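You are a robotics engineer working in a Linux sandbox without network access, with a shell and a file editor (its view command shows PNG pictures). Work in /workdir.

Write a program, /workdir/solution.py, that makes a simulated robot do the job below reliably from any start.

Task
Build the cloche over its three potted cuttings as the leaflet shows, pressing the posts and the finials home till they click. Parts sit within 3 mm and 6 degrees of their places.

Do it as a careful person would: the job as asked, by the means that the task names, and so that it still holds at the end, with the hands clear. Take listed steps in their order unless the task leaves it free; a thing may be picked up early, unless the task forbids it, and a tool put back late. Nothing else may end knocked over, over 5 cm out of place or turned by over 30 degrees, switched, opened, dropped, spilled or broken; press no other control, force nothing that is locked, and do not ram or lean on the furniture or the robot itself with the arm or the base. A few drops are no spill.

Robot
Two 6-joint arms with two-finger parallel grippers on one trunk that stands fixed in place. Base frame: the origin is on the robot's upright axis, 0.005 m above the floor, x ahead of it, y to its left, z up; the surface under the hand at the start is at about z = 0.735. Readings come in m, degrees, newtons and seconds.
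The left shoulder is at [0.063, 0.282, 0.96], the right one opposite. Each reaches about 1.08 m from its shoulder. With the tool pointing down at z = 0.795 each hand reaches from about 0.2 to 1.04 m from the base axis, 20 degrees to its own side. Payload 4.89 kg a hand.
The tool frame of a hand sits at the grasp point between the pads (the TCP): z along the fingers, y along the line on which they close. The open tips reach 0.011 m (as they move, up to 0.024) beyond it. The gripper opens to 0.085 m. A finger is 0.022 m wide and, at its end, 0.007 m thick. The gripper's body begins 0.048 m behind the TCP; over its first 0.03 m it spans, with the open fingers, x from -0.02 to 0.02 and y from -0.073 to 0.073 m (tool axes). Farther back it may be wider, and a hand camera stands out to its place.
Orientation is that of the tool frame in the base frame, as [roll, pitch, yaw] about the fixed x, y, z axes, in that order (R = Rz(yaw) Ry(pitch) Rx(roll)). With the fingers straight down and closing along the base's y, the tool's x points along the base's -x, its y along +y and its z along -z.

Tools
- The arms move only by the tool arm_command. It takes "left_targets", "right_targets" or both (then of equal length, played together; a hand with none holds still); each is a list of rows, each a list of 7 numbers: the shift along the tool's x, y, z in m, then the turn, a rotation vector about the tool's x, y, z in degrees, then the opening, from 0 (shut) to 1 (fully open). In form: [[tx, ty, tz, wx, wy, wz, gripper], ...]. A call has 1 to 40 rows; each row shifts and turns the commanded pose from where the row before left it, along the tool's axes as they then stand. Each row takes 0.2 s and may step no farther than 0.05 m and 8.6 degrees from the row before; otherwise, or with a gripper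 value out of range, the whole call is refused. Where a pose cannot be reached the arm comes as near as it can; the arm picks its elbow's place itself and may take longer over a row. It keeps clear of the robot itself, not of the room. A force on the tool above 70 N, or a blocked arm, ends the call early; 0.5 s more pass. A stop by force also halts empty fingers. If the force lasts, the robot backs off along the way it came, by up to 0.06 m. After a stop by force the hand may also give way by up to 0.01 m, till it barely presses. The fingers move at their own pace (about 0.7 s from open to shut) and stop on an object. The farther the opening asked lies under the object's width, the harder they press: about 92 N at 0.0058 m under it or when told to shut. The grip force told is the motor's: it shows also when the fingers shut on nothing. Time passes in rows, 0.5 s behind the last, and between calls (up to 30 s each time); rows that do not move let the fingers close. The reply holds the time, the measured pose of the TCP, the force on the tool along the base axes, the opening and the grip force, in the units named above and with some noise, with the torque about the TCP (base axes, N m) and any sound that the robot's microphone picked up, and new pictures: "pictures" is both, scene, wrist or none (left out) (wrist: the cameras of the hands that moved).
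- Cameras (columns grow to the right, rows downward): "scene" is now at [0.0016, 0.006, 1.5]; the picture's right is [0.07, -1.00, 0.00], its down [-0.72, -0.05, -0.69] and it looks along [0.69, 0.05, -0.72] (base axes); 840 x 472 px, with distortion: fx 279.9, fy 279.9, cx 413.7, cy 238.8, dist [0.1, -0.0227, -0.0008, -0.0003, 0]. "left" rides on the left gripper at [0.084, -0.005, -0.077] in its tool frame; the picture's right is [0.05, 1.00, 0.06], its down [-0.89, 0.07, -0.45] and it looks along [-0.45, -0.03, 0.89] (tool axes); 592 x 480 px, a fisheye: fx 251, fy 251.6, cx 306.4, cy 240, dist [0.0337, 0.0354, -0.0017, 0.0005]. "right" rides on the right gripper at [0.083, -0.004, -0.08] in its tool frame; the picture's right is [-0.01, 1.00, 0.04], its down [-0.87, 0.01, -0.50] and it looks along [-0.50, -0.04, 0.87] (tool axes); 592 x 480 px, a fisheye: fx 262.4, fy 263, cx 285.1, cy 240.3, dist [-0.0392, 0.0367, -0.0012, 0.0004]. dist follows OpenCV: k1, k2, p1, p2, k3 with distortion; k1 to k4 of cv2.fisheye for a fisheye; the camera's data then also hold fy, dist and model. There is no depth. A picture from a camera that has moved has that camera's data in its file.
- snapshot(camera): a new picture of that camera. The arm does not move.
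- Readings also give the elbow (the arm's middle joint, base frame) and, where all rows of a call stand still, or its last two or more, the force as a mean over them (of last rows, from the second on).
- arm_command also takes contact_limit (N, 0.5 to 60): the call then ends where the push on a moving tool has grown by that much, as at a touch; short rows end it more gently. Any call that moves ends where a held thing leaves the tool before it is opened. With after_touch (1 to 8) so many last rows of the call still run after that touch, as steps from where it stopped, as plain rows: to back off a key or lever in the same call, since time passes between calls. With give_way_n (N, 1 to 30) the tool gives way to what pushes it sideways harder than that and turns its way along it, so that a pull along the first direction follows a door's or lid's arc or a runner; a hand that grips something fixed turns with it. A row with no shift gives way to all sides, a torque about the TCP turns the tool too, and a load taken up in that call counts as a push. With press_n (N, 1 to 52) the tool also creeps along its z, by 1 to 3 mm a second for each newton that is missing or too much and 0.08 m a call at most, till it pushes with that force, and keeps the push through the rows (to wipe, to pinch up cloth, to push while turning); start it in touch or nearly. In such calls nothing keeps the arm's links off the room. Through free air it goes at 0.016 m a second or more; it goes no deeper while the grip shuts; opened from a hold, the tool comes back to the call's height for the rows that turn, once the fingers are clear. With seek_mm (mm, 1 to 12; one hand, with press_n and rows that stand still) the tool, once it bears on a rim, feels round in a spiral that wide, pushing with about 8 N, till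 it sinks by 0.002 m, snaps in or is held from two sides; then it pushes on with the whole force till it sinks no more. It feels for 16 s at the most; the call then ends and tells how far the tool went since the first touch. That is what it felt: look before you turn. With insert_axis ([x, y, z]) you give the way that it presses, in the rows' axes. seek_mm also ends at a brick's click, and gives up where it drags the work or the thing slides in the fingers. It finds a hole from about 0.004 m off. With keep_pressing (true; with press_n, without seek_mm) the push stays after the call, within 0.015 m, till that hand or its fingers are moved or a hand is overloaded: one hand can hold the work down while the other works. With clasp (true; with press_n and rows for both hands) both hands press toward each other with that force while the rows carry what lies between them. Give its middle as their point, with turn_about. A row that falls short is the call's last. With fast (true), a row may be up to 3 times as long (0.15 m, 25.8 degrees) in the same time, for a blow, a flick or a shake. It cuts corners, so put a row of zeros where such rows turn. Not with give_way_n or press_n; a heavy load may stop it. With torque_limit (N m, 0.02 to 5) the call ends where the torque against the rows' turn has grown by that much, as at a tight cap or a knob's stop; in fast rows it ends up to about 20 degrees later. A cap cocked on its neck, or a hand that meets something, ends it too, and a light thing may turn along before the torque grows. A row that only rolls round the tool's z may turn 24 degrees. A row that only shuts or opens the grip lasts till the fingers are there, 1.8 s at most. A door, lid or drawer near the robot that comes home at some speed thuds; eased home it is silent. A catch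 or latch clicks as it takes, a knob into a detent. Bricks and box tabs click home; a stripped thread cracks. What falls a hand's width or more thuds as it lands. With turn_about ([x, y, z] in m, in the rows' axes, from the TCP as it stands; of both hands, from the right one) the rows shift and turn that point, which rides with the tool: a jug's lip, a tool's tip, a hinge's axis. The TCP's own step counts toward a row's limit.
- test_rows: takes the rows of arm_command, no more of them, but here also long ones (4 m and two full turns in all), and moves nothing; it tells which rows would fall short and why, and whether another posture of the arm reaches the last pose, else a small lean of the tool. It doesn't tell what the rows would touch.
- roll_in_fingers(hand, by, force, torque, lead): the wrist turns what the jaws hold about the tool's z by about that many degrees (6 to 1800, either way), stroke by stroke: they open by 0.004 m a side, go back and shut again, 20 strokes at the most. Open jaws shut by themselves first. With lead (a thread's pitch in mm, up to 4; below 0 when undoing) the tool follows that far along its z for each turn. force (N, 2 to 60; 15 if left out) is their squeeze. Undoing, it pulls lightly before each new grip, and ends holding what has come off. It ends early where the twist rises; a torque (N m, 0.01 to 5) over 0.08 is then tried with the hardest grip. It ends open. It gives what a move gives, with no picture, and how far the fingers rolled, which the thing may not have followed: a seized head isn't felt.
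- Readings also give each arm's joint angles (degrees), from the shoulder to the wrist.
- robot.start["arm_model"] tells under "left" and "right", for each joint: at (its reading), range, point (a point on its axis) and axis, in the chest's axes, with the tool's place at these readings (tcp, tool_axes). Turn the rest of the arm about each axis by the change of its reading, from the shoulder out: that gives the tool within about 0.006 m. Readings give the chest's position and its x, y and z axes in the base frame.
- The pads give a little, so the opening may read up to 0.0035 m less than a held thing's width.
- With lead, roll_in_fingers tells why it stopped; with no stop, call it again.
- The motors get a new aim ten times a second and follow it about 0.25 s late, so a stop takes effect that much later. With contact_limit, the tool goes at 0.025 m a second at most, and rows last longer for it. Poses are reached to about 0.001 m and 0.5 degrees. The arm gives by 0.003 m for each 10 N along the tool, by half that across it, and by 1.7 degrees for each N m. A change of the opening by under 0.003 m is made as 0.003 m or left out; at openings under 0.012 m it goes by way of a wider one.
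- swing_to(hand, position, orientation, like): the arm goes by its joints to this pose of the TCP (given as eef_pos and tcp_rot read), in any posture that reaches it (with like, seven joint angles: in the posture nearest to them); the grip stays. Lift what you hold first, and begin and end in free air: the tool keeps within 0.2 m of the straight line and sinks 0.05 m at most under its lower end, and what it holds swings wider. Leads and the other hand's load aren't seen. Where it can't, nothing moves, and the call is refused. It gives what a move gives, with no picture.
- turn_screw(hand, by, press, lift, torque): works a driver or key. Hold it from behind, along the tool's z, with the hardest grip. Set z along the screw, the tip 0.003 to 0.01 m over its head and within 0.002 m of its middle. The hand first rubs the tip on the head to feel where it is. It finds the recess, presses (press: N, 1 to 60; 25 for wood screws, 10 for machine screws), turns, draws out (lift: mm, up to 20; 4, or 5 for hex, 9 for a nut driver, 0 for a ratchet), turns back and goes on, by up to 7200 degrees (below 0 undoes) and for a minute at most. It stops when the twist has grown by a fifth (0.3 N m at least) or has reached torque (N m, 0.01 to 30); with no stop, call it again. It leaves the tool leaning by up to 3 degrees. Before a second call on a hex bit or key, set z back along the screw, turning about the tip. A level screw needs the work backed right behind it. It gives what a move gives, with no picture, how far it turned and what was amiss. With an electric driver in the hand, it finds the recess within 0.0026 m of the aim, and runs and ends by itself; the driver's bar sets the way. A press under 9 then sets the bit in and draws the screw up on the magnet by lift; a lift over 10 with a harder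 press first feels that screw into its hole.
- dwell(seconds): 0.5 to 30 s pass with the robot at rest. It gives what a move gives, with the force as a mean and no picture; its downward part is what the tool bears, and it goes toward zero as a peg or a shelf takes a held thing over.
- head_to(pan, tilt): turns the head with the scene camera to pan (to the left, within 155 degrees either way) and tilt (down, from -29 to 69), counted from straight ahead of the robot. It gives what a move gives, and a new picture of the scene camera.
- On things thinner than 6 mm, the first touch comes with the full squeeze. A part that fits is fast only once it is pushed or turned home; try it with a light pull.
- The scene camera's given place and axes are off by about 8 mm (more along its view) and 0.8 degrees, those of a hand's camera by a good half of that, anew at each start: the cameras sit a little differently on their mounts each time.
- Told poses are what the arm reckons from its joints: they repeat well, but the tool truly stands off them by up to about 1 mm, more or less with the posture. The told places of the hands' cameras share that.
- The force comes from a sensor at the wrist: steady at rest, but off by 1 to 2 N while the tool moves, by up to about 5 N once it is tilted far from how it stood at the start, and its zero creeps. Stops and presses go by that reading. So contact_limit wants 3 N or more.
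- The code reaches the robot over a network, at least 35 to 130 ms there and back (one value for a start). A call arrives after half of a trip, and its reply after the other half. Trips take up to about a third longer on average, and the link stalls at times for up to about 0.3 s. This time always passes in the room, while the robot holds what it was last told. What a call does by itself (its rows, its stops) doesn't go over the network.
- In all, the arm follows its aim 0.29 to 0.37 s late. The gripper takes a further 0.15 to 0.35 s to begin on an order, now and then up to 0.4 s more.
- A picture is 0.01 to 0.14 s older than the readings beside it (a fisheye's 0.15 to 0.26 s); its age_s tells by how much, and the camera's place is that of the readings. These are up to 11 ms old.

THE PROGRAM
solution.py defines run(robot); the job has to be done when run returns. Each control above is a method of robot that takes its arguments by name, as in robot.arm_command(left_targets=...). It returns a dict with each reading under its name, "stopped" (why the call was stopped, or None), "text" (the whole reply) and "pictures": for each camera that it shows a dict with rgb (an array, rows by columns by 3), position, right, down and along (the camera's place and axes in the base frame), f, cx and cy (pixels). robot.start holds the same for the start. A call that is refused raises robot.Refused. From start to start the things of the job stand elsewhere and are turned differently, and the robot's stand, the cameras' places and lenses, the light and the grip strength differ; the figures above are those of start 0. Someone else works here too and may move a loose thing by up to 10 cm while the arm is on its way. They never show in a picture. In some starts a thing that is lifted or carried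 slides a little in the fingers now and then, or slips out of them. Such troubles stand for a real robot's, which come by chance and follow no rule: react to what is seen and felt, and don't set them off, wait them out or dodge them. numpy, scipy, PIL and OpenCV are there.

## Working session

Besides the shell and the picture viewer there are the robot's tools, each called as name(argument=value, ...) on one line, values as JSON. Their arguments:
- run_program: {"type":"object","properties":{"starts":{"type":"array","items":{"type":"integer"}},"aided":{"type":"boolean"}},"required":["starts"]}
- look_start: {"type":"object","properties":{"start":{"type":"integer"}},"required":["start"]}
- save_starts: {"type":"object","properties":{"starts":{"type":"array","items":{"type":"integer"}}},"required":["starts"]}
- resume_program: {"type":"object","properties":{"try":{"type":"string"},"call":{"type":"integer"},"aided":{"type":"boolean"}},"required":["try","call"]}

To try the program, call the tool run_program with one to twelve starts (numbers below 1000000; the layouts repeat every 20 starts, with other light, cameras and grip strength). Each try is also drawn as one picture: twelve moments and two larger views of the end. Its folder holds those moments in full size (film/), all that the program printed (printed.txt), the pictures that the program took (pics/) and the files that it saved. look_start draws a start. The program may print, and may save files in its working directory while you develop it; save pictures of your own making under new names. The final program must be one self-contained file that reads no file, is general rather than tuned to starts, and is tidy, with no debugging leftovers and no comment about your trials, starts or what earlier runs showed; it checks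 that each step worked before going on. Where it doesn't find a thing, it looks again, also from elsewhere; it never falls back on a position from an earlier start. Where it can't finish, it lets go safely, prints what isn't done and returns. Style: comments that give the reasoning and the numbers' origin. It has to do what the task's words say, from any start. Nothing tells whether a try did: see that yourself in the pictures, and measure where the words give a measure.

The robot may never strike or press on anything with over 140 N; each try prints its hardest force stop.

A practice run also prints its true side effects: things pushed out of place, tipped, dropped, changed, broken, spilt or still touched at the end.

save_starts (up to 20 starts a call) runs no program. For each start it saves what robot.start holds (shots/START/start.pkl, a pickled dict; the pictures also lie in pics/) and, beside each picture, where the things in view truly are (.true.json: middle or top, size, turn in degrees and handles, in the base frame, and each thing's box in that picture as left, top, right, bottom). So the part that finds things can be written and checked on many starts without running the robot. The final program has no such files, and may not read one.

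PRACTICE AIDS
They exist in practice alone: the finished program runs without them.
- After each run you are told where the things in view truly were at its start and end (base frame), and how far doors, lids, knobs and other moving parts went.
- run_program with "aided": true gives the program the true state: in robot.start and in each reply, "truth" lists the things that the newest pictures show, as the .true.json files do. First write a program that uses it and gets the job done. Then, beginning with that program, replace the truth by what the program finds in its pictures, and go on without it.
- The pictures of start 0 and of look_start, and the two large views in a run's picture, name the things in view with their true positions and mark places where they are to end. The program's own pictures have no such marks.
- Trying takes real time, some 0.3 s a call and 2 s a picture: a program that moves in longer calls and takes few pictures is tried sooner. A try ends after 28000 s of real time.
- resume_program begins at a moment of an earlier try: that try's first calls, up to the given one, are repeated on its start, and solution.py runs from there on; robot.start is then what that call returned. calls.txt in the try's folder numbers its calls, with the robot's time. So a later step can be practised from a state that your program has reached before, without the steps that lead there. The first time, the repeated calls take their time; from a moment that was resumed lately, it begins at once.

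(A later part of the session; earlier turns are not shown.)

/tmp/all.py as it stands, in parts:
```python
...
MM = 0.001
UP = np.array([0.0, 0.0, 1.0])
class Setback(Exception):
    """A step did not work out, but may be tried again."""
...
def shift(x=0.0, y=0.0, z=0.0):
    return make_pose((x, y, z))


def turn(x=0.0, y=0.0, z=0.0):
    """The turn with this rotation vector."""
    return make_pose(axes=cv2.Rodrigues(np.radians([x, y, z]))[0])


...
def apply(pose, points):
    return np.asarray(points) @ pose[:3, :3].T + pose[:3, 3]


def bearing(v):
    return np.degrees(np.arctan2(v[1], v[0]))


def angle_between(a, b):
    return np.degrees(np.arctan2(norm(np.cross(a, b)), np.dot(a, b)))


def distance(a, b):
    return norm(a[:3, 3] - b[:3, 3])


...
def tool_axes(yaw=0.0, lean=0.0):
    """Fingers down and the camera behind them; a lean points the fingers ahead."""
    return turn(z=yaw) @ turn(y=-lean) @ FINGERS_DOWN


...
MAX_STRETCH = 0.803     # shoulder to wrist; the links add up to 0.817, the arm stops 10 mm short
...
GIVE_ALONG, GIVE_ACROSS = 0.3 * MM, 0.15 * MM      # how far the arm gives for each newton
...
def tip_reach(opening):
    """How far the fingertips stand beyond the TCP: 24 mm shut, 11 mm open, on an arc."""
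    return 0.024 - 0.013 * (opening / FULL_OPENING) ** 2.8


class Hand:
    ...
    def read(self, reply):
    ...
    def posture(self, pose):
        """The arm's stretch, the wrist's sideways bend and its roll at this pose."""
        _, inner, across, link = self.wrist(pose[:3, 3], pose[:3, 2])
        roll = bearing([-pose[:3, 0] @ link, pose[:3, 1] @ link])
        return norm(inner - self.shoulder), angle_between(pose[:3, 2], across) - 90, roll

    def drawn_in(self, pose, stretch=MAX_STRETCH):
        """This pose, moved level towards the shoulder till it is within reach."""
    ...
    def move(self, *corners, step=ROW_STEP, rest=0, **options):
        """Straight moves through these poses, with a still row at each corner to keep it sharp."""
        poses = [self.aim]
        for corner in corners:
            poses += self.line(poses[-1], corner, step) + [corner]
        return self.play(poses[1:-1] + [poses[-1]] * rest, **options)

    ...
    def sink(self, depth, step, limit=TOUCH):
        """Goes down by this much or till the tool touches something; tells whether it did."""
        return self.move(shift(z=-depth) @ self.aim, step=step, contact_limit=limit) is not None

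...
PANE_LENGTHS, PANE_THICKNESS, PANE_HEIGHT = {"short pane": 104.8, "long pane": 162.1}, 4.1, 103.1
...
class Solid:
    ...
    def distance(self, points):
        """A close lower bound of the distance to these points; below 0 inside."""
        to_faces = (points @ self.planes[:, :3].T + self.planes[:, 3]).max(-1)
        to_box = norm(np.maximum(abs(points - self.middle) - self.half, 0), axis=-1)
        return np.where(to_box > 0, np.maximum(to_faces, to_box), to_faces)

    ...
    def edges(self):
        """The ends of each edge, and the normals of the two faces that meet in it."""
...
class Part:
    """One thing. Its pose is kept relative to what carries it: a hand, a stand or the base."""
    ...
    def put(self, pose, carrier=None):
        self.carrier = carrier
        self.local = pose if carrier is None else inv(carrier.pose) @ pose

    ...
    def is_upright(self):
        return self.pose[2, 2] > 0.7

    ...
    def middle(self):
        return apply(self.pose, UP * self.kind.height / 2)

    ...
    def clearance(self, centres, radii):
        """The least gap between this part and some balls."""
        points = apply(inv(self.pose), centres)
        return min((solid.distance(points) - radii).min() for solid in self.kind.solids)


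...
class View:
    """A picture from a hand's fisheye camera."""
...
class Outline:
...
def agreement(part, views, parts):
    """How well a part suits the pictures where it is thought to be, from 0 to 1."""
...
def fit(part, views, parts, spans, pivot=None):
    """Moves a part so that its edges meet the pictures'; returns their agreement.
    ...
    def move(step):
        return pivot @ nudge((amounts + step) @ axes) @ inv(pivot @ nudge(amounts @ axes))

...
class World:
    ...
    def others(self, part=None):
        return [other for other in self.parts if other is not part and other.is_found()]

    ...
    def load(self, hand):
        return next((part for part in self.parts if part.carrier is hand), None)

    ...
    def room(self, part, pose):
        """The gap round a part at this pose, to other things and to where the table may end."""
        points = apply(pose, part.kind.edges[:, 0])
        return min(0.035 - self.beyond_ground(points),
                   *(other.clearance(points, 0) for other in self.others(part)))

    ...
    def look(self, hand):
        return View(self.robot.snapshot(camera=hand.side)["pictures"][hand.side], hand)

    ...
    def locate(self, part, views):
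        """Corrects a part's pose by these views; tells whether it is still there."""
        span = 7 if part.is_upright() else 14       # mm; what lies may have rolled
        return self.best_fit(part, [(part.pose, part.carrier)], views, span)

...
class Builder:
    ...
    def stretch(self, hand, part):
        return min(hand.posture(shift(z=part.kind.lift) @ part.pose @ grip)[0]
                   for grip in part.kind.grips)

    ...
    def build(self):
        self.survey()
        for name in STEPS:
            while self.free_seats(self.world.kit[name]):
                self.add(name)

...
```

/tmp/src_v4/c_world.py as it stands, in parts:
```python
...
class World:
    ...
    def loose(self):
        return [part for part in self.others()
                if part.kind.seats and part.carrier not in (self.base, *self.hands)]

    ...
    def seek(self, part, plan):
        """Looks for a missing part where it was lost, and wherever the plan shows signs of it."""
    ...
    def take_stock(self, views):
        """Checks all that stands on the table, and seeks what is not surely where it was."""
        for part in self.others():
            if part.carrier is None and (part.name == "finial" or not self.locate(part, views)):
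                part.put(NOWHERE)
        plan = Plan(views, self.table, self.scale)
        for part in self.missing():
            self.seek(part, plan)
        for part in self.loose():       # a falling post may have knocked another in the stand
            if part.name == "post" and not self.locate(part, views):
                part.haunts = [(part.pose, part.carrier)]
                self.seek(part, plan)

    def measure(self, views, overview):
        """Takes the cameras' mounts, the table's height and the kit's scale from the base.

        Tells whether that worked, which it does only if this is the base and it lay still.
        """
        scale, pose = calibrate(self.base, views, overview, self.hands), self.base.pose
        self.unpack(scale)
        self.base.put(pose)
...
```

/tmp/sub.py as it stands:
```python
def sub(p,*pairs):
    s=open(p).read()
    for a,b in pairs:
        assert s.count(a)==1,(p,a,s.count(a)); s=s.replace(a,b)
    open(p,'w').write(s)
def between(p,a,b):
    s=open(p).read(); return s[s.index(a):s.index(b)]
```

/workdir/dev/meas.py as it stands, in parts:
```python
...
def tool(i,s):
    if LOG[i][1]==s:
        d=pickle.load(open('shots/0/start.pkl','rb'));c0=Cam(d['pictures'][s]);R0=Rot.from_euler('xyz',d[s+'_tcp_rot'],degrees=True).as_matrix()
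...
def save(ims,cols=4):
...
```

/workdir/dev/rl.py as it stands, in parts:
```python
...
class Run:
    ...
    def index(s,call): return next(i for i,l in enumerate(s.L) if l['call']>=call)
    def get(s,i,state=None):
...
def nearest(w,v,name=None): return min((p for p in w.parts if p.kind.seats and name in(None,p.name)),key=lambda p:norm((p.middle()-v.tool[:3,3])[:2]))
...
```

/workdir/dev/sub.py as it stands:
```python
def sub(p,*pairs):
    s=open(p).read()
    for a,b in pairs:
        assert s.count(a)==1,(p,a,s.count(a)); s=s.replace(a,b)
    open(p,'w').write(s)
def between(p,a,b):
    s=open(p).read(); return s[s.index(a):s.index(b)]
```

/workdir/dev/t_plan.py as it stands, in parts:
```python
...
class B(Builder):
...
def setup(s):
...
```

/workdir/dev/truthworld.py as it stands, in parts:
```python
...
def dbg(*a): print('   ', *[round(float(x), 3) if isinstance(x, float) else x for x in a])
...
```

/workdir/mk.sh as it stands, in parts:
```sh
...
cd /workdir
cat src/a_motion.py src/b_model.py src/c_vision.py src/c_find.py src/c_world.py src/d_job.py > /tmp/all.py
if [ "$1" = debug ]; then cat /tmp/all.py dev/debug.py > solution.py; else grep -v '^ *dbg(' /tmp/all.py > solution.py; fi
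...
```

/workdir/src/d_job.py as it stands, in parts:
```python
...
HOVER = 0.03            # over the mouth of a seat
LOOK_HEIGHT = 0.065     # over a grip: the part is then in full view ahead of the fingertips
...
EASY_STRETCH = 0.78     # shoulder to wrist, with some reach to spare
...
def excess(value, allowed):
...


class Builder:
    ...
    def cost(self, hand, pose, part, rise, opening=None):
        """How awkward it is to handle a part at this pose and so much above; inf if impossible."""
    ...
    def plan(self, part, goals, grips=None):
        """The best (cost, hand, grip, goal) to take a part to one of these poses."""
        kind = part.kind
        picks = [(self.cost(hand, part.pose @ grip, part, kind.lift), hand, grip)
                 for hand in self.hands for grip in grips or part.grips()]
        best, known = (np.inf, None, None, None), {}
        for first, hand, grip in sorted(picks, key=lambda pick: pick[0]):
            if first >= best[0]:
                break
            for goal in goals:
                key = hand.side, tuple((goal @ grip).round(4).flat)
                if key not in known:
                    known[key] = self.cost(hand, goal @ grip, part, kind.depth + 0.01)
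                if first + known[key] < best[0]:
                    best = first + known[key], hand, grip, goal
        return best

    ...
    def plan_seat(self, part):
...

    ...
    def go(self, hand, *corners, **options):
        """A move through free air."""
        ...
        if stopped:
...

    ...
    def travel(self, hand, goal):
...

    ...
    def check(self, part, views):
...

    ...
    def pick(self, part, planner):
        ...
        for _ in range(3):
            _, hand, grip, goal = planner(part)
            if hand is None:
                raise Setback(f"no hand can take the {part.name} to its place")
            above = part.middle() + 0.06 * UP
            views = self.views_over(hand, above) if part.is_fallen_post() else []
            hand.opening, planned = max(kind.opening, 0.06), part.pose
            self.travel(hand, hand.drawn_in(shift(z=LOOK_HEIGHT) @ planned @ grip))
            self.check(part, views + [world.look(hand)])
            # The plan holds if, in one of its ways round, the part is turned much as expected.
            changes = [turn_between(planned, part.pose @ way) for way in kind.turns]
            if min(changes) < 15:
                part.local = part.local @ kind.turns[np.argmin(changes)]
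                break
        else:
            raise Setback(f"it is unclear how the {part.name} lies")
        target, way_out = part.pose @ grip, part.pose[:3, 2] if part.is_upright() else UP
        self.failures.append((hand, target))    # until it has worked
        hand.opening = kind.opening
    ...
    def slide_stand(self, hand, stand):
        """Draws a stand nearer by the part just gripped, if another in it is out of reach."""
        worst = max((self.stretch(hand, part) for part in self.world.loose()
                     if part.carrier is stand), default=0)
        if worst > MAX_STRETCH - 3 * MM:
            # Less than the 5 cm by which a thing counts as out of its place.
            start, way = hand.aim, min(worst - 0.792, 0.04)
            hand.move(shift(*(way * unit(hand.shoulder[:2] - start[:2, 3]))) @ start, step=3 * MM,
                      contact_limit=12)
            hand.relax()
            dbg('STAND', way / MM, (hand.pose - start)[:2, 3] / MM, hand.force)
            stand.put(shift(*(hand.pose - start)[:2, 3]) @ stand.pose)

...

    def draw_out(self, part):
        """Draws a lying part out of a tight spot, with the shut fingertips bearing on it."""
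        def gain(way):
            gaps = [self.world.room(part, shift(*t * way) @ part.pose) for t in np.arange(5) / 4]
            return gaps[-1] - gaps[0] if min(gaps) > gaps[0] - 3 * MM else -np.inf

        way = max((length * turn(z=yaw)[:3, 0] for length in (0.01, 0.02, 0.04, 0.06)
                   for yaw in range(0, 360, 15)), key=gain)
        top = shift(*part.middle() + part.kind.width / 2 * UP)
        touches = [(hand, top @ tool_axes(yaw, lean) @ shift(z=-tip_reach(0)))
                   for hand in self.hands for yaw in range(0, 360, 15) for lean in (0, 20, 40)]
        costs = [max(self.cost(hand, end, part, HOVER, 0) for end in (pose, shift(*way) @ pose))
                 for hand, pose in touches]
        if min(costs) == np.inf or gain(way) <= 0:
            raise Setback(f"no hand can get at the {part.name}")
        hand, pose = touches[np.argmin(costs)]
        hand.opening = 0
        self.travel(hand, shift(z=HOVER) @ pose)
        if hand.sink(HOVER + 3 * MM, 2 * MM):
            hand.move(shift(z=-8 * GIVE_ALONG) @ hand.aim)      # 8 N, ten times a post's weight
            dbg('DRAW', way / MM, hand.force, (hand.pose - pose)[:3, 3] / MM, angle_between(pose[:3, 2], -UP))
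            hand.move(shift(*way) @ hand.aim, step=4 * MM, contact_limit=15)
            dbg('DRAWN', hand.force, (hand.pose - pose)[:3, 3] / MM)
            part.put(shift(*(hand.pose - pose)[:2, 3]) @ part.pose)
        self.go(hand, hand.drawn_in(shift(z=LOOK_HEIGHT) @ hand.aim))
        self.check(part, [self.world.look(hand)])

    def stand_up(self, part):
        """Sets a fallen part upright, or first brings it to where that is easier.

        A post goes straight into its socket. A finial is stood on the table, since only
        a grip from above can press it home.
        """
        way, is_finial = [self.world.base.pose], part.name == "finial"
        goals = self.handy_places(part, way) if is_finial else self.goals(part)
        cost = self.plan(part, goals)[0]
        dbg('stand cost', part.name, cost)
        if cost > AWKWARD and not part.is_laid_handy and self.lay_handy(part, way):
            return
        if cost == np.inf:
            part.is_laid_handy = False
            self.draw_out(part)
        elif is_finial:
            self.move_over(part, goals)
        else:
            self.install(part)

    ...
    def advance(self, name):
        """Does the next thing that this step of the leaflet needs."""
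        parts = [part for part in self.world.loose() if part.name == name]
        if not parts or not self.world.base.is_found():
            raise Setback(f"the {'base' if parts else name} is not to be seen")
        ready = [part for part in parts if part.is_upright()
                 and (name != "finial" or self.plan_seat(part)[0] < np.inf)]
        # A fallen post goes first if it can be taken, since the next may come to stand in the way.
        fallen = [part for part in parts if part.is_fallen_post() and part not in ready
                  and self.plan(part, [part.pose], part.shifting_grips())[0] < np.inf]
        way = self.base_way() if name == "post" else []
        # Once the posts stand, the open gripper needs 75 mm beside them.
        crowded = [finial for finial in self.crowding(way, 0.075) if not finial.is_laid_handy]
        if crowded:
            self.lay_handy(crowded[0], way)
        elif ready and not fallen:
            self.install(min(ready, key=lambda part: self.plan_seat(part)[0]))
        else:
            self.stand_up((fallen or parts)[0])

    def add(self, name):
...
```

View /workdir/runs/031_start156/film.png

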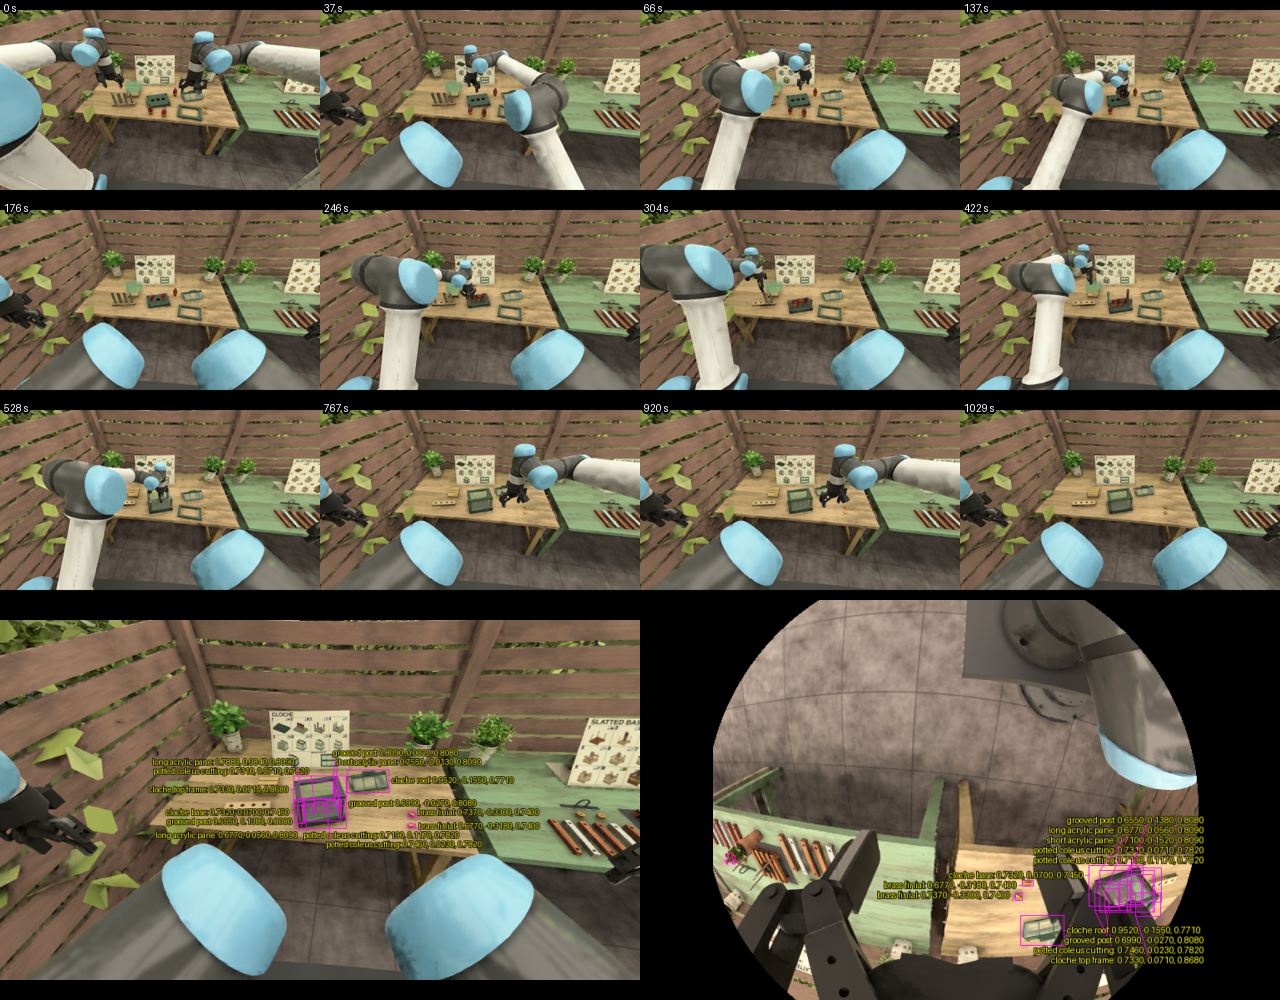

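```bash
cd /workdir; export OMP_NUM_THREADS=1; python - <<'E'
exec(open('dev/sub.py').read())
p='src/d_job.py'
sub(p,(between(p,'    def draw_out(self, part):','    def stand_up(self, part):'),'''    def way_out(self, part):
        """The short, clear slide by which a part gains most in room and in reach."""
        def worth(way):
            gaps = [self.world.room(part, shift(*t * way) @ part.pose) for t in np.arange(5) / 4]
            above = shift(*part.middle() + way + HOVER * UP) @ tool_axes()
            strain = excess(min(hand.posture(above)[0] for hand in self.hands), EASY_STRETCH)
            return gaps[-1] - 3 * strain if min(gaps) > min(gaps[0], 0.02) - 3 * MM else -np.inf

        return max((length * turn(z=yaw)[:3, 0] for length in (0, 0.01, 0.02, 0.04, 0.06)
                    for yaw in range(0, 360, 15)), key=worth)

    def draw_out(self, part):
        """Draws a part that no hand can take out of its tight spot, or to within reach."""
        kind, way, tips = part.kind, self.way_out(part), shift(z=tip_reach(0))
        if part.name == "roof":     # the open fingers go astride its handle, leaning sideways
            opening, ends = kind.opening, [part.pose @ grip @ tips @ turn(x=tilt)
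                                           for grip in kind.grips for tilt in (-20, 20)]
        else:                       # the shut fingertips bear on it
            top = shift(*part.middle() + kind.width / 2 * UP)
            opening, ends = 0, [top @ tool_axes(yaw, lean)
                                for yaw in range(0, 360, 15) for lean in (0, 20, 40)]
        touches = [(hand, end @ inv(tips)) for hand in self.hands for end in ends]
        costs = [max(self.cost(hand, shift(*t * way) @ pose, part, HOVER, opening) for t in (0, 1))
                 for hand, pose in touches]
        if min(costs) == np.inf or not way.any():
            raise Setback(f"no hand can get at the {part.name}")
        hand, pose = touches[np.argmin(costs)]
        hand.opening = opening
        self.travel(hand, shift(z=HOVER) @ pose)
        if hand.sink(HOVER + 3 * MM, 2 * MM):
            hand.move(shift(z=-8 * GIVE_ALONG) @ hand.aim)      # 8 N, ten times a post's weight
        dbg('DRAW', way / MM, hand.force, (hand.pose - pose)[:3, 3] / MM, angle_between(pose[:3, 2], -UP))
        hand.move(shift(*way) @ hand.aim, step=4 * MM, contact_limit=15)
        dbg('DRAWN', hand.force, (hand.pose - pose)[:3, 3] / MM)
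        part.put(shift(*(hand.pose - pose)[:2, 3]) @ part.pose)
        self.go(hand, shift(z=HOVER) @ hand.aim, hand.drawn_in(shift(z=LOOK_HEIGHT) @ hand.aim))
        self.check(part, [self.world.look(hand)])

'''),
('''(name != "finial" or self.plan_seat(part)[0] < np.inf)]''','''(name not in ("roof", "finial") or self.plan_seat(part)[0] < np.inf)]'''),
('''        else:
            self.stand_up((fallen or parts)[0])''','''        elif name == "roof":
            self.draw_out(parts[0])
        else:
            self.stand_up((fallen or parts)[0])'''))
E
./mk.sh debug; cat dev/t_plan.py; head -60 dev/truthworld.py | cut -c1-160
```

```text
1849 solution.py
import sys,json,glob,pickle,types,time
exec(open('/tmp/all.py').read()); dbg=lambda *a:None
np.set_printoptions(precision=2, suppress=True, linewidth=200)
NAMES = {'cloche base': 'base', 'potted coleus cutting': 'pot', 'short acrylic pane': 'short pane', 'long acrylic pane': 'long pane', 'cloche top frame': 'frame', 'cloche roof': 'roof', 'grooved post': 'post', 'brass finial': 'finial'}
def tpose(t,flip):
    c = t['centre']
    if t['tilt'] > 45: return shift(*c) @ turn(z=t['yaw']+180*flip) @ turn(y=90) @ shift(z=-t['size'][2] / 2)
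    return shift(c[0], c[1], t['foot_top_z'][0]) @ turn(z=t['yaw'])
class B(Builder):
    def pick(self,part,planner):
        c,h,g,goal=planner(part)
        if h is None: O.append('FAIL:'+part.name+str(np.array([min(h.posture(part.pose@g)[0] for g in part.kind.grips) for h in self.hands]).round(3).tolist())); raise GiveUp()
        O.append('%s%s%.0f'%(part.name[0] if part.name!='post' else 'P',h.side[0].upper(),c)); part.haunts=[1]; part.carrier=h; return h,goal
    def let_go(self,h,part,pose,carrier=None): part.put(pose,carrier)
    def bring_down(self,*a): return True
    def install(self,part):
        base=self.world.base
        try: h,goal=self.pick(part,self.plan_seat)
        except GiveUp: goal=base.pose@self.free_seats(part.kind)[0]
        part.put(goal,base)
        if part.name=='post':
            w=self.base_way()
            if len(w)>1: O.append(str(np.r_[(w[-1]-base.pose)[:2,3]*100,turn_vector(w[-1]@inv(base.pose))[2]].round())+'!'*len(self.crowding(w,.04))); base.put(w[-1]); self.may_slide=False
    def survey(self): pass
def setup(s):
    st=pickle.load(open(f'/workdir/shots/{s}/start.pkl','rb'))
    J=json.load(open(glob.glob(f'/workdir/shots/{s}/**/*scene*.true.json',recursive=True)[0])); J=J if isinstance(J,list) else next(v for v in J.values() if isinstance(v,list))
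    b=B(types.SimpleNamespace(start=st)); w=b.world; t=next(t for t in J if t['name']=='cloche base')
    w.table=t['foot_top_z'][0]; w.unpack((t['size'][0]+t['size'][1])/.347); w.parts=[Part(w.kit[NAMES[t['name']]],tpose(t,s>19)) for t in J]; w.base=next(p for p in w.parts if p.name=='base')
    for n, k, d in (('post', 'post stand', 0), ('pane', 'pane stand', 90)):
        Q=[p for p in w.parts if p.name.endswith(n)]; P = np.array([p.pose[:3, 3] for p in Q])
        w.parts.append(Part(w.kit[k], shift(*P.mean(0)[:2], w.table) @ turn(z=d + bearing(P[-1] - P[0]))))
        for p in Q: p.put(p.pose,w.parts[-1])
    w.mark_out(); return b
if __name__=='__main__':
  for s in eval(sys.argv[1]):
    b=setup(s); O=[]; t0=time.time()
    try: b.build()
    except GiveUp: pass
    print(s,len(b.world.parts),*O,'%.0fs'%(time.time()-t0),flush=True)

import pickle, time, traceback
np.set_printoptions(precision=2, suppress=True, linewidth=200)
LOG = []
def dbg(*a): print('   ', *[round(float(x), 3) if isinstance(x, float) else x for x in a])
NAMES = {'cloche base': 'base', 'potted coleus cutting': 'pot', 'short acrylic pane': 'short pane', 'long acrylic pane': 'long pane', 'cloche top frame': 'frame
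def tpose(t):
    c = t['centre']
    if t['tilt'] > 45: return shift(*c) @ turn(z=t['yaw']) @ turn(y=90) @ shift(z=-t['size'][2] / 2)
    return shift(c[0], c[1], t['foot_top_z'][0]) @ turn(z=t['yaw'])
class World:
    def __init__(self, robot, hands):
        self.robot, self.hands = robot, hands
        T = [t for t in robot.start['truth'] if t['name'] in NAMES]
        b = next(t for t in T if t['name'] == 'cloche base')
        self.table = b['foot_top_z'][0]; self.scale = (b['size'][0] + b['size'][1]) / .347
        self.kit = make_kit(self.scale)
        self.parts = [Part(self.kit[NAMES[t['name']]], tpose(t)) for t in T]
        self.base = next(p for p in self.parts if p.name == 'base')
        self.far_edge = max(p.corners()[:, 0].max() for p in self.parts)
        for n, k, d in (('post', 'post stand', 0), ('pane', 'pane stand', 90)):
            P = np.array([p.pose[:3, 3] for p in self.parts if p.name.endswith(n)])
            self.parts.append(Part(self.kit[k], shift(*P.mean(0)[:2], self.table) @ turn(z=d + bearing(P[-1] - P[0]))))
    def others(self, part): return [p for p in self.parts if p is not part]
    def built(self): return [p for p in self.parts if p.carrier is self.base]
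    def loose(self): return [p for p in self.parts if p.kind.seats and p.carrier is not self.base and p.carrier not in self.hands]
    def load(self, hand): return next((p for p in self.parts if p.carrier is hand), None)
    def top_near(self, way, sweep):
        top = self.table + 0.09
        for p in self.parts:
            if p.carrier not in self.hands:
                c = p.corners()
                if norm(c[:, None, :2] - way, axis=-1).min() < sweep + .1: top = max(top, c[:, 2].max())
        return top
    def snap(self, hand, tag, part=None, seat=None):
        r = self.robot.snapshot(camera=hand.side)
        p = {k: v for k, v in r['pictures'][hand.side].items() if k != 'rgb'}
        LOG.append(dict(tag=tag, side=hand.side, pic=p, tool=hand.pose, width=hand.width, truth=r.get('truth'), seat=seat,
                        part=None if part is None else self.parts.index(part),
                        parts=[(q.name, q.pose, 'hand' if q.carrier in self.hands else 'base' if q.carrier is self.base else None) for q in self.parts]))
        return r['truth']
    def update(self, part, T, carrier=None):
        C = [tpose(t) for t in T if NAMES.get(t['name']) == part.name]
        if not C: return print('not in view', part.name)
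        new = min(C, key=lambda q: distance(q, part.pose))
        if distance(new, part.pose) > .004: print('MOVED', part.name, (new - part.pose)[:3, 3] * 1e3)
        ways = [np.eye(4)] if part.name == 'finial' else part.kind.turns
        part.put(min((new @ w for w in ways), key=lambda q: norm(q - part.pose)))
    def survey(self, b):
        for h in self.hands:
            b.park(self.hands[h is self.hands[0]])
            for x, y in ((.58, .36), (.84, .34), (.8, .06), (.58, .06)):
                b.go(h, h.drawn_in(shift(x, y * h.sign, self.table + .3) @ tool_axes(), .78)); self.snap(h, 'survey')
            c = self.base.pose[:3, 3] + [0, 0, .025]; az = bearing(c - h.shoulder)
            for yaw, lean, roll, d, ang in ((0, 25, 0, .26, 20), (-100, 0, 0, .24, 5), (-50, 10, 20, .26, 15), (50, 10, -20, .26, 15), (100, 0, 0, .24, 5), (155
                A = tool_axes(az + yaw * h.sign, lean) @ turn(x=roll * h.sign)
                T = shift(*c) @ A @ shift(-.084 + d * np.sin(np.radians(ang)), 0, .078 - d * np.cos(np.radians(ang)))
                T[2, 3] = max(T[2, 3], self.table + .19)
                b.go(h, h.drawn_in(T, .78)); self.snap(h, 'cal')
    def locate(self, part, hand): self.update(part, self.snap(hand, 'locate', part))
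```

```bash
cd /workdir/dev; export OMP_NUM_THREADS=1; cat > t_moved.py <<'E'
import sys
_a=sys.argv[1]; __name__='x'; exec(open('t_plan.py').read())
_pick=B.pick
def pick(self,part,planner):
    w=self.world; thing=part.carrier or part; old=thing.pose; bad=[]; n=0
    if part.name!='finial' or part.is_upright():
      for yaw in range(0,360,30):
        thing.put(shift(*0.1*turn(z=yaw)[:3,0])@old)
        group=[thing]+[p for p in w.parts if p.carrier is thing]
        pts=np.vstack([apply(p.pose,p.kind.edges[:,0]) for p in group])
        if min(o.clearance(pts,0) for o in w.others() if o not in group)>0.005:
            n+=1
            if planner(part)[0]==np.inf: bad.append('%d%s'%(yaw,'R' if min(self.stretch(h,part) for h in self.hands)>MAX_STRETCH else 'c'))
      thing.put(old)
      if bad: R.append('%s %s/%d'%(part.name,','.join(bad),n))
    return _pick(self,part,planner)
B.pick=pick
for s in eval(_a):
    b=setup(s); O=[]; R=[]
    try: b.build()
    except GiveUp: pass
    print(s,'; '.join(R),flush=True)
E
(python t_moved.py 'range(0,10)' > /tmp/m1.txt &) ; timeout 560 python t_moved.py 'range(10,20)' > /tmp/m2.txt; sleep 10; cat /tmp/m1.txt /tmp/m2.txt
```

```text
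0 roof 0R,30R,60R,330R/12; finial 300c,330c/12
1 
2 
3 
4 short pane 0R,30R,330R/8; short pane 0R,30R,60R,300R,330R/8; roof 0R,30R,300R,330R/11; finial 30c/9
5 finial 60c,90c/12
6 
7 
8 finial 0c/12
9 long pane 0R/9; long pane 0R,30R,330R/9
10 long pane 0R,330R/8; long pane 0R,30R,330R/8
11 short pane 0c,300c,330c/7; finial 330c/10; finial 90c,120c,180c/9
12 
13 long pane 0R/5; long pane 0R,30R,60R,330R/6
14 pot 0R,330R/9; roof 30R/7; finial 0c,300c,330c/12
15 long pane 0R,30R/7; long pane 0R,30R,60R,330R/7; roof 0R,330R/12
16 pot 0c,30c/6; short pane 0R,30R,330R/9; long pane 0R,30R,60R,300R,330R/9; long pane 0R,30R,60R,90R,270R,300R,330R/9; roof 0R,30R,60R,330R/10; finial 0c,30c,240c,270c,300c,330c/12
17 long pane 0R,330R/8; long pane 0R,30R,300R,330R/8
18 long pane 0R,330R/6; roof 0R,30R/12; finial 0c,30c,270c,300c,330c/12
19 pot 0c,30c,60c,330c/7; short pane 0R,30R,60R/9; short pane 0R,30R,60R,330R/9; long pane 0R,30R,60R,90R,300R,330R/9; long pane 0R,30R,60R,90R,270R,300R,330R/9; finial 0R,30R,60R/9; finial 180c/8
```

run_program(starts=[156,159], aided=true)

```text
start 156: the program ran to its end; ended at 806 s after 445 calls; force stops 0; side effects: none; picture: runs/032_start156/film.png
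truly, at the start (base frame, m): cloche base middle [0.793, 0.09, 0.745], turned -75.0 degrees; potted coleus cutting middle [0.641, 0.138, 0.775], turned -178.0 degrees; potted coleus cutting middle [0.887, -0.068, 0.775], turned -8.0 degrees; potted coleus cutting middle [0.624, 0.027, 0.775], turned -41.0 degrees; short acrylic pane middle [0.848, 0.332, 0.791], turned 93.0 degrees; short acrylic pane middle [0.882, 0.334, 0.791], turned 93.0 degrees; long acrylic pane middle [0.916, 0.336, 0.791], turned 93.0 degrees; long acrylic pane middle [0.95, 0.338, 0.791], turned 93.0 degrees; cloche top frame middle [0.673, -0.185, 0.739], turned -98.0 degrees; cloche roof middle [0.882, -0.226, 0.771], turned 105.0 degrees; grooved post middle [0.731, 0.46, 0.805], turned 29.0 degrees; grooved post middle [0.737, 0.413, 0.805], turned 86.0 degrees; grooved post middle [0.742, 0.366, 0.805], turned 17.0 degrees; grooved post middle [0.747, 0.319, 0.805], turned -152.0 degrees; brass finial middle [0.737, -0.33, 0.74], turned -137.0 degrees; brass finial middle [0.677, -0.318, 0.74], turned -82.0 degrees
truly, at the end (base frame, m): cloche base middle [0.733, 0.071, 0.745], turned -75.0 degrees; potted coleus cutting middle [0.719, 0.118, 0.782], turned 152.0 degrees; potted coleus cutting middle [0.733, 0.072, 0.782], turned 67.0 degrees; potted coleus cutting middle [0.747, 0.023, 0.782], turned -71.0 degrees; short acrylic pane middle [0.71, 0.154, 0.809], turned 15.0 degrees; short acrylic pane middle [0.755, -0.011, 0.809], turned 15.0 degrees; long acrylic pane middle [0.788, 0.087, 0.809], turned -75.0 degrees; long acrylic pane middle [0.678, 0.056, 0.809], turned 105.0 degrees; cloche top frame middle [0.734, 0.072, 0.868], turned -75.0 degrees; cloche roof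 middle [0.735, 0.072, 0.907], turned -74.0 degrees; grooved post middle [0.701, -0.026, 0.808], turned 16.0 degrees; grooved post middle [0.656, 0.139, 0.808], turned 15.0 degrees; grooved post middle [0.766, 0.169, 0.808], turned 16.0 degrees; grooved post middle [0.811, 0.004, 0.808], turned -164.0 degrees; brass finial middle [0.755, -0.001, 0.941], turned 60.0 degrees; brass finial middle [0.714, 0.145, 0.941], turned 106.0 degrees
The cloche is built.

start 159: the program ran to its end; ended at 991 s after 507 calls; force stops 0; side effects: none; picture: runs/032_start159/film.png
truly, at the start (base frame, m): cloche base middle [0.788, 0.103, 0.747], turned -2.0 degrees; potted coleus cutting middle [0.922, 0.254, 0.777], turned 46.0 degrees; potted coleus cutting middle [0.913, -0.096, 0.777], turned -120.0 degrees; potted coleus cutting middle [0.639, 0.176, 0.777], turned -27.0 degrees; short acrylic pane middle [0.862, -0.255, 0.794], turned 106.0 degrees; short acrylic pane middle [0.895, -0.246, 0.794], turned 106.0 degrees; long acrylic pane middle [0.928, -0.237, 0.794], turned 106.0 degrees; long acrylic pane middle [0.96, -0.228, 0.794], turned 106.0 degrees; cloche top frame middle [0.74, -0.099, 0.742], turned -114.0 degrees; cloche roof middle [0.798, 0.292, 0.774], turned -96.0 degrees; grooved post middle [0.613, 0.45, 0.807], turned 78.0 degrees; grooved post middle [0.62, 0.403, 0.807], turned 41.0 degrees; grooved post middle [0.628, 0.356, 0.807], turned -139.0 degrees; grooved post middle [0.635, 0.309, 0.807], turned 41.0 degrees; brass finial middle [0.688, -0.255, 0.743], turned 93.0 degrees; brass finial middle [0.614, -0.197, 0.743], turned 152.0 degrees
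truly, at the end (base frame, m): cloche base middle [0.729, 0.098, 0.747], turned -15.0 degrees; potted coleus cutting middle [0.73, 0.099, 0.785], turned -14.0 degrees; potted coleus cutting middle [0.683, 0.11, 0.785], turned -75.0 degrees; potted coleus cutting middle [0.777, 0.085, 0.785], turned -73.0 degrees; short acrylic pane middle [0.647, 0.12, 0.811], turned -105.0 degrees; short acrylic pane middle [0.812, 0.076, 0.811], turned -105.0 degrees; long acrylic pane middle [0.714, 0.043, 0.811], turned 165.0 degrees; long acrylic pane middle [0.743, 0.153, 0.811], turned 165.0 degrees; cloche top frame middle [0.73, 0.098, 0.871], turned 165.0 degrees; cloche roof middle [0.73, 0.098, 0.909], turned 165.0 degrees; grooved post middle [0.632, 0.065, 0.81], turned -15.0 degrees; grooved post middle [0.797, 0.021, 0.81], turned 75.0 degrees; grooved post middle [0.827, 0.131, 0.81], turned -15.0 degrees; grooved post middle [0.662, 0.175, 0.81], turned 75.0 degrees; brass finial middle [0.657, 0.118, 0.944], turned 165.0 degrees; brass finial middle [0.804, 0.078, 0.944], turned 166.0 degrees
Setback: the finial is not where it was.
The cloche is built.
```

```bash
cd /workdir; cat runs/0[12]*/printed.txt runs/03*/printed.txt | grep Setback | sed 's/row [0-9]*//; s/\(left\|right\) \(arm\|hand\)//g; s/to [0-9.]* mm/to N mm/' | cut -c1-90 | sort | uniq -c | sort -rn; grep -n "pane\|STAND" runs/032_start159/dbg.txt | grep -v stock | grep "locate\|STAND" | cut -c1-150; grep "SET frame" runs/032_start156/dbg.txt; ls runs/031_start159/pics/*.png | wc -l; python - <<'E'
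L=open('/workdir/runs/031_start159/calls.txt').read().split('\n')
S=[l.split()[0] for l in L if 'snapshot' in l]; print(list(enumerate(S,3))[40:90])
L=open('/workdir/runs/031_start156/calls.txt').read().split('\n')
S=[l.split()[0] for l in L if 'snapshot' in l]; print(S[66:90])
E
```

```text
     58 Setback: the finial is not to be seen.
     28 Setback: no hand can take the finial to its place.
     27 Setback: the  was stopped: stopped in  (): the held thing left the tool; the commanded pos
     17 Setback: the post is not to be seen.
     15 Setback: the fingers had no room beside the post.
     15 Setback: dropped.
      8 Setback: no hand can take the roof to its place.
      5 Setback: the finial is not where it was.
      5 Setback: the fingers met something on their way to the finial.
      5 Setback: it is unclear how the finial lies.
      5     raise Setback(f"the {part.name} sticks {height() / MM:.0f} mm short of its seat")
      4 Setback: the finial is never where it was last seen.
      4 Setback: the finial does not go home.
      3 Setback: the post is not where it was.
      3 Setback: the fingers shut to N mm on the finial.
      2 Setback: the pot is not where it was.
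      2 Setback: the pot is not to be seen.
      2 Setback: the long pane is not where it was.
      2 Setback: the finial does not come down on the table.
      2 Setback: the fingers met something on their way to the frame.
      1 Setback: the short pane sticks 3 mm short of its seat.
      1 Setback: the short pane sticks 102 mm short of its seat.
      1 Setback: the long pane does not go home.
      1 Setback: the finial sticks 3 mm short of its seat.
      1 Setback: the fingers shut to N mm on the roof.
      1 Setback: no hand can get at the post.
      1 <run_path>.Setback: the short pane sticks 3 mm short of its seat
      1 <run_path>.Setback: the short pane sticks 102 mm short of its seat
      1 <run_path>.Setback: the post sticks 19 mm short of its seat
      1 <run_path>.Setback: the frame sticks 11 mm short of its seat
      1 <run_path>.Setback: the finial sticks 3 mm short of its seat
      1 <run_path>.Setback: the finial is never where it was last seen
      1     raise Setback(f"the {part.name} is never where it was last seen")
94: 208 locate short pane True 0.74 moved [0.2 0.3] err [-0.5  0.7 -0.1] yaw 0.3 tilt 0
96: 214 STAND 40.0 [-38.7  -8.3] [ 2.2  0.5 -0.8]
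102: 231 locate short pane True 0.72 moved [ 2.  -0.6] err [-0.5  0.7 -0.1] yaw 0.3 tilt 0
109: 260 locate long pane True 0.71 moved [ 2.5 -0.2] err [-1.   0.2 -0.1] yaw 0.4 tilt 0
116: 285 locate long pane True 0.76 moved [ 2.7 -0.1] err [-1.   0.  -0.1] yaw 0.2 tilt 0
 323 SET frame True 0.54 err [1.4 1.4 2. ] yaw -0.1 tilt 0
109
[(43, '155'), (44, '159'), (45, '162'), (46, '177'), (47, '179'), (48, '183'), (49, '186'), (50, '204'), (51, '207'), (52, '211'), (53, '216'), (54, '230'), (55, '232'), (56, '236'), (57, '239'), (58, '254'), (59, '256'), (60, '261'), (61, '263'), (62, '265'), (63, '267'), (64, '270'), (65, '272'), (66, '274'), (67, '276'), (68, '278'), (69, '282'), (70, '285'), (71, '297'), (72, '299'), (73, '304'), (74, '306'), (75, '308'), (76, '310'), (77, '313'), (78, '315'), (79, '317'), (80, '319'), (81, '321'), (82, '325'), (83, '328'), (84, '339'), (85, '342'), (86, '344'), (87, '346'), (88, '350'), (89, '353'), (90, '366'), (91, '368'), (92, '370')]
['301', '305', '308', '321', '323', '325', '327', '336', '338', '340', '342', '345', '347', '349', '351', '356', '358', '360', '362', '365', '367', '369', '371', '376']
```

```bash
cd /workdir; python - <<'E'
import glob
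from PIL import Image
P=sorted(glob.glob('runs/031_start159/pics/*.png'),key=lambda f:int(f.split('/')[-1].split('_')[0]))
I=[Image.open(P[i]).convert('RGB') for i in (59,68,72,81)]
m=Image.new('RGB',(1184,960))
for k,i in enumerate(I): m.paste(i,(592*(k%2),480*(k//2)))
m.save('/tmp/m.png')
E
```

```text
(no output)
```

View /tmp/m.png

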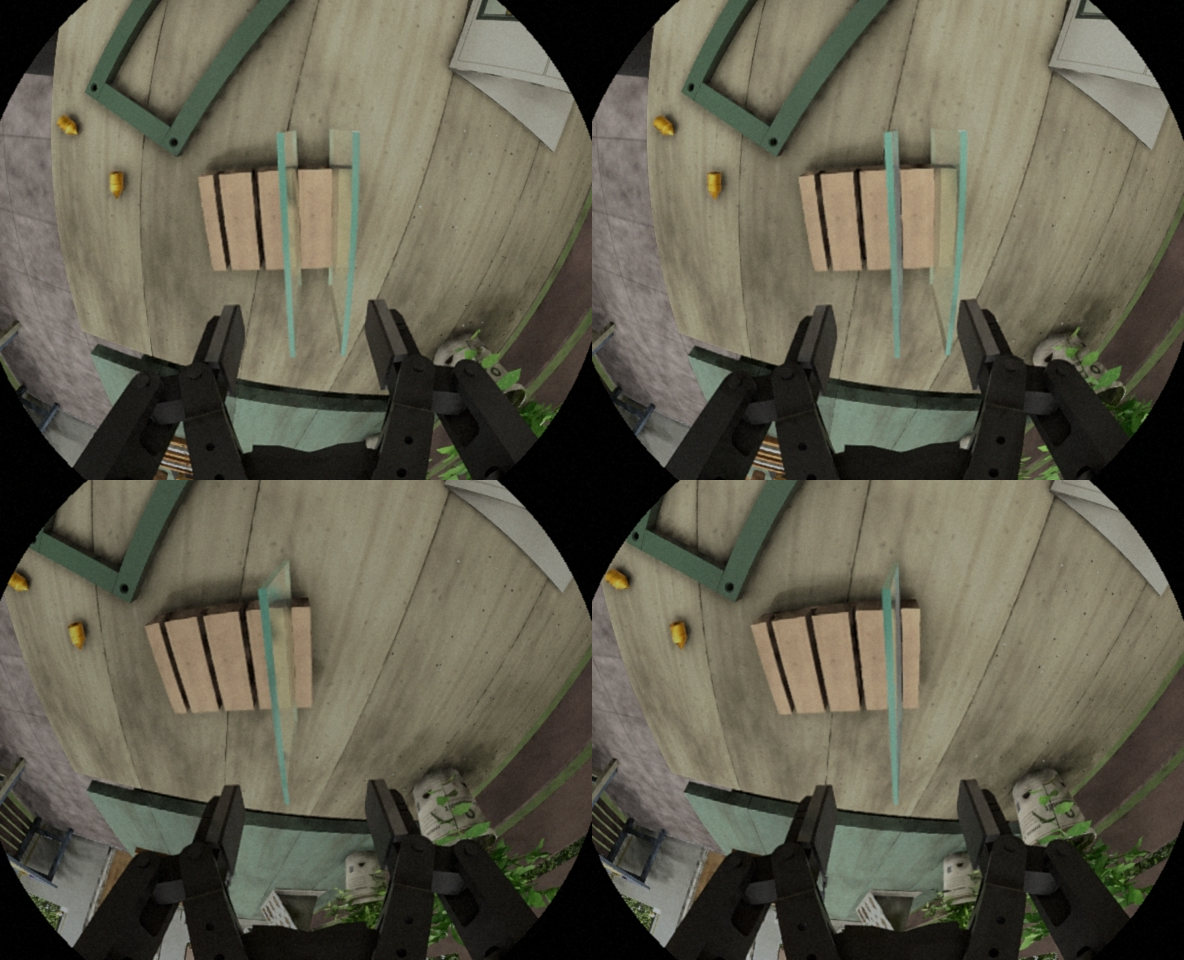

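```bash
cd /workdir; export OMP_NUM_THREADS=1; cat > dev/t_159.py <<'E'
exec(open('/workdir/dev/rl.py').read()); import json
r=Run('032_start159')
P=sorted(glob.glob('/workdir/runs/031_start159/pics/*.png'),key=lambda f:int(f.split('/')[-1].split('_')[0]))
w,v0=r.get(r.index(260)); ref={'right':v0,'left':r.get(0)[1]}
def view(i,width=.06):
    j=json.load(open(P[i][:-4]+'.json')); side='left' if 'left' in P[i] else 'right'; h=w.hands[side=='right']; h.width=width
    v=View(dict(j,rgb=np.array(Image.open(P[i]).convert('RGB'))),h); v.tool=v.told@inv(ref[side].told)@ref[side].tool; return v
Q=[p for p in w.parts if p.name=='long pane']; S=Q[0].carrier
print([(t['centre'],t['yaw']) for t in v0.truth if 'long' in t['name']])
def show(tag,V): print(tag,S.pose[:2,3]*1e3,[(q.pose[:3,3]*1e3,round(bearing(q.pose[:3,0]),1),round(agreement(q,V,w.others()),2)) for q in Q])
show('start',[v0]); print(v0.tool[:3,3]*1e3,*[view(i).tool[:3,3]*1e3 for i in (59,68,72,81)])
for i in (59,68):
    old=Q[0].local; print(w.locate(Q[0],[view(i)])); show(i,[view(i)]); Q[0].local=old
V=[view(i,.085) for i in range(60,68)]
print(w.locate(S,V)); show('ov',V[4:])
E
python dev/t_159.py | sed 's/array//g; s/np.float64//g'
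```

```text
[([0.891, -0.246, 0.794], 106.0), ([0.924, -0.237, 0.794], 106.0)]
start [ 872.98 -250.61] [(([ 889.45, -246.04,  743.08]), (-74.5), (0.13)), (([ 922.27, -236.94,  743.08]), (-74.4), (0.12))]
[ 889.5 -245.9  908.6] [ 889.03 -248.51  908.78] [ 880.34 -250.66  908.21] [ 917.26 -237.69  908.5 ] [ 904.24 -240.8   908.51]
False
59 [ 872.98 -250.61] [(([ 889.45, -246.04,  743.08]), (-74.5), (0.2)), (([ 922.27, -236.94,  743.08]), (-74.4), (0.29))]
False
68 [ 872.98 -250.61] [(([ 889.45, -246.04,  743.08]), (-74.5), (0.1)), (([ 922.27, -236.94,  743.08]), (-74.4), (0.29))]
True
ov [ 869.79 -253.1 ] [(([ 880.74, -249.8 ,  743.08]), (-74.6), (0.54)), (([ 919.02, -239.56,  743.08]), (-74.6), (0.63))]
```

```bash
cd /workdir; export OMP_NUM_THREADS=1; cat >> dev/t_159.py <<'E'
S0=r.get(21)[0].parts[2].pose; print('orig',S0[:2,3]*1e3)
keep=S.pose
for i in (51,54+1,59,68,69,72,81,82):
    s=Part(S.kind,keep); v=view(i); a=fit(s,[v],[s],(16,16,0,0,0,6)); a=fit(s,[v],[s],(3,3,0,0,0,2)); print(i,round(a,2),s.pose[:2,3]*1e3,'moved %.1f'%(distance(s.pose,S0)*1e3),round(bearing(s.pose[:3,0]),1))
    if i in(59,68,72,81):
        q=Q[i>70]; q.put(shift(*view(59 if i<70 else 72).tool[:2,3],q.pose[2,3])@turn(z=-74.5),S); a=fit(q,[v],[q,s],(7,7,0,5,0,16),q.pose@shift(z=.07)); print('   pane',round(a,2),q.pose[:2,3]*1e3,apply(q.pose,UP*.1)[:2]*1e3)
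E
python dev/t_159.py | sed 's/array//g; s/np.float64//g' | tail -13; grep -H "STAND" runs/0[12]*/dbg.txt
```

```text
orig [ 911.64 -242.27]
51 0.44 [ 865.58 -254.82] moved 47.7 -74.5
55 0.7 [ 872.87 -251.76] moved 39.9 -74.5
59 0.54 [ 869.59 -252.74] moved 43.3 -74.6
   pane 0.74 [ 886.53 -248.03] [ 880.52 -249.7 ]
68 0.72 [ 869.65 -252.86] moved 43.3 -74.5
   pane 0.68 [ 886.73 -247.92] [ 880.52 -249.64]
69 0.62 [ 862.02 -254.82] moved 51.2 -74.5
72 0.79 [ 862.71 -254.49] moved 50.4 -74.6
   pane 0.31 [ 912.21 -237.64] [ 908.09 -238.78]
81 0.8 [ 862.48 -255.12] moved 50.8 -74.7
   pane 0.39 [ 917.83 -244.79] [ 909.3  -246.93]
82 0.52 [ 872.32 -252.06] moved 40.5 -74.8
runs/014_start19/dbg.txt: 221 STAND 39.85 [-36.9  -7.5] [-0.3  0.2  0.1]
runs/017_start39/dbg.txt: 216 STAND 40.0 [-38.6  -7.7] [0.6 0.  0.1]
```

```bash
cd /workdir; export OMP_NUM_THREADS=1; python - <<'E'
exec(open('dev/sub.py').read())
sub('src/c_world.py',
('''        kind = part.kind
        if part.name == "post" and pose[2, 2] > 0.7:''','''        kind = part.kind
        if part.name in PANE_LENGTHS:                   # its slot has 1.2 mm of play in 20 mm
            return [pose @ turn(x=lean) for lean in (0, -3.5, 3.5)]
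        if part.name == "post" and pose[2, 2] > 0.7:'''),
('''                part.haunts = [(part.pose, part.carrier)]
                self.seek(part, plan)
''','''                part.haunts = [(part.pose, part.carrier)]
                self.seek(part, plan)
        self.straighten_panes()

    def straighten_panes(self):
        """A leaning pane is to be gripped over its slot, or the pads would drag the stand."""
        for part in self.loose():
            if part.name in PANE_LENGTHS:
                part.put(shift(*part.pose[:3, 3]) @ turn(z=bearing(part.pose[:3, 0])), part.carrier)
'''))
sub('src/d_job.py',
('''            self.check(part, views + [world.look(hand)])
''','''            self.check(part, views + [world.look(hand)])
            world.straighten_panes()
'''),
('min(worst - 0.792, 0.04)','min(worst - 0.795, 0.04)'))
E
./mk.sh debug; cat > dev/t_lean.py <<'E'
exec(open('/workdir/dev/rl.py').read())
E=[]
for d in sorted(glob.glob('/workdir/runs/0[123][0-9]_start*')):
    if d[14:17] not in ('017','019','021','028','032'): continue
    r=Run(d)
    for i,l in enumerate(r.L):
        if l['tag']!='pick': continue
        w,v=r.get(i); p=nearest(w,v)
        if 'pane' not in p.name or p.carrier is w.base: continue
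        ok=w.locate(p,[v]); t=min((t for t in v.truth if 'pane' in t['name']),key=lambda t:norm(t['centre']-p.middle()))
        lean=angle_between(p.pose[:3,2],UP); e=(t['centre']-p.middle())@p.pose[:3,:3]*1e3; E.append(e)
        if not ok or lean>1 or norm(e[:2])>2.5: print(d[14:],l['call'],ok,round(lean,1),e,t['tilt'])
print(len(E),np.std(E,0))
E
python dev/t_lean.py; python dev/t_159.py | sed 's/array//g; s/np.float64//g' | sed -n 4,9p
```

```text
1859 solution.py
017_start27 219 True 3.5 [ 1.05 -3.99  0.69] 0
017_start27 285 True 3.5 [ 1.25 -3.45  0.66] 0
017_start32 233 True 3.5 [-0.14  3.37 -0.09] 0
019_start23 257 True 3.5 [0.68 3.02 1.21] 0
021_start23 273 True 3.5 [0.15 2.75 1.65] 0
021_start61 224 True 3.5 [ 0.5   3.73 -0.11] 0
021_start62 298 True 3.5 [-1.19 -2.8   1.94] 0
021_start62 319 True 3.5 [-0.93 -7.58  2.23] 5
021_start66 257 True 3.5 [ 0.07  2.67 -0.23] 0
021_start68 257 True 3.5 [-0.26  2.1   0.97] 0
028_start43 214 True 3.5 [-0.92 -3.32  1.21] 0
028_start43 279 True 3.5 [ 0.22 -3.04  1.2 ] 0
028_start44 230 True 3.5 [ 0.14  3.08 -0.19] 0
028_start44 273 True 3.5 [ 0.47  2.74 -0.21] 0
028_start44 293 True 3.5 [ 0.16  2.66 -0.22] 0
122 [0.63 1.37 0.63]
True
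59 [ 872.98 -250.61] [(([ 886.4 , -248.09,  743.08]), (-74.6), (0.74)), (([ 922.27, -236.94,  743.08]), (-74.4), (0.29))]
True
68 [ 872.98 -250.61] [(([ 886.41, -247.99,  743.08]), (-74.5), (0.63)), (([ 922.27, -236.94,  743.08]), (-74.4), (0.29))]
True
ov [ 869.79 -253.1 ] [(([ 886.87, -248.31,  743.08]), (-74.6), (0.69)), (([ 919.02, -239.56,  743.08]), (-74.6), (0.63))]
```

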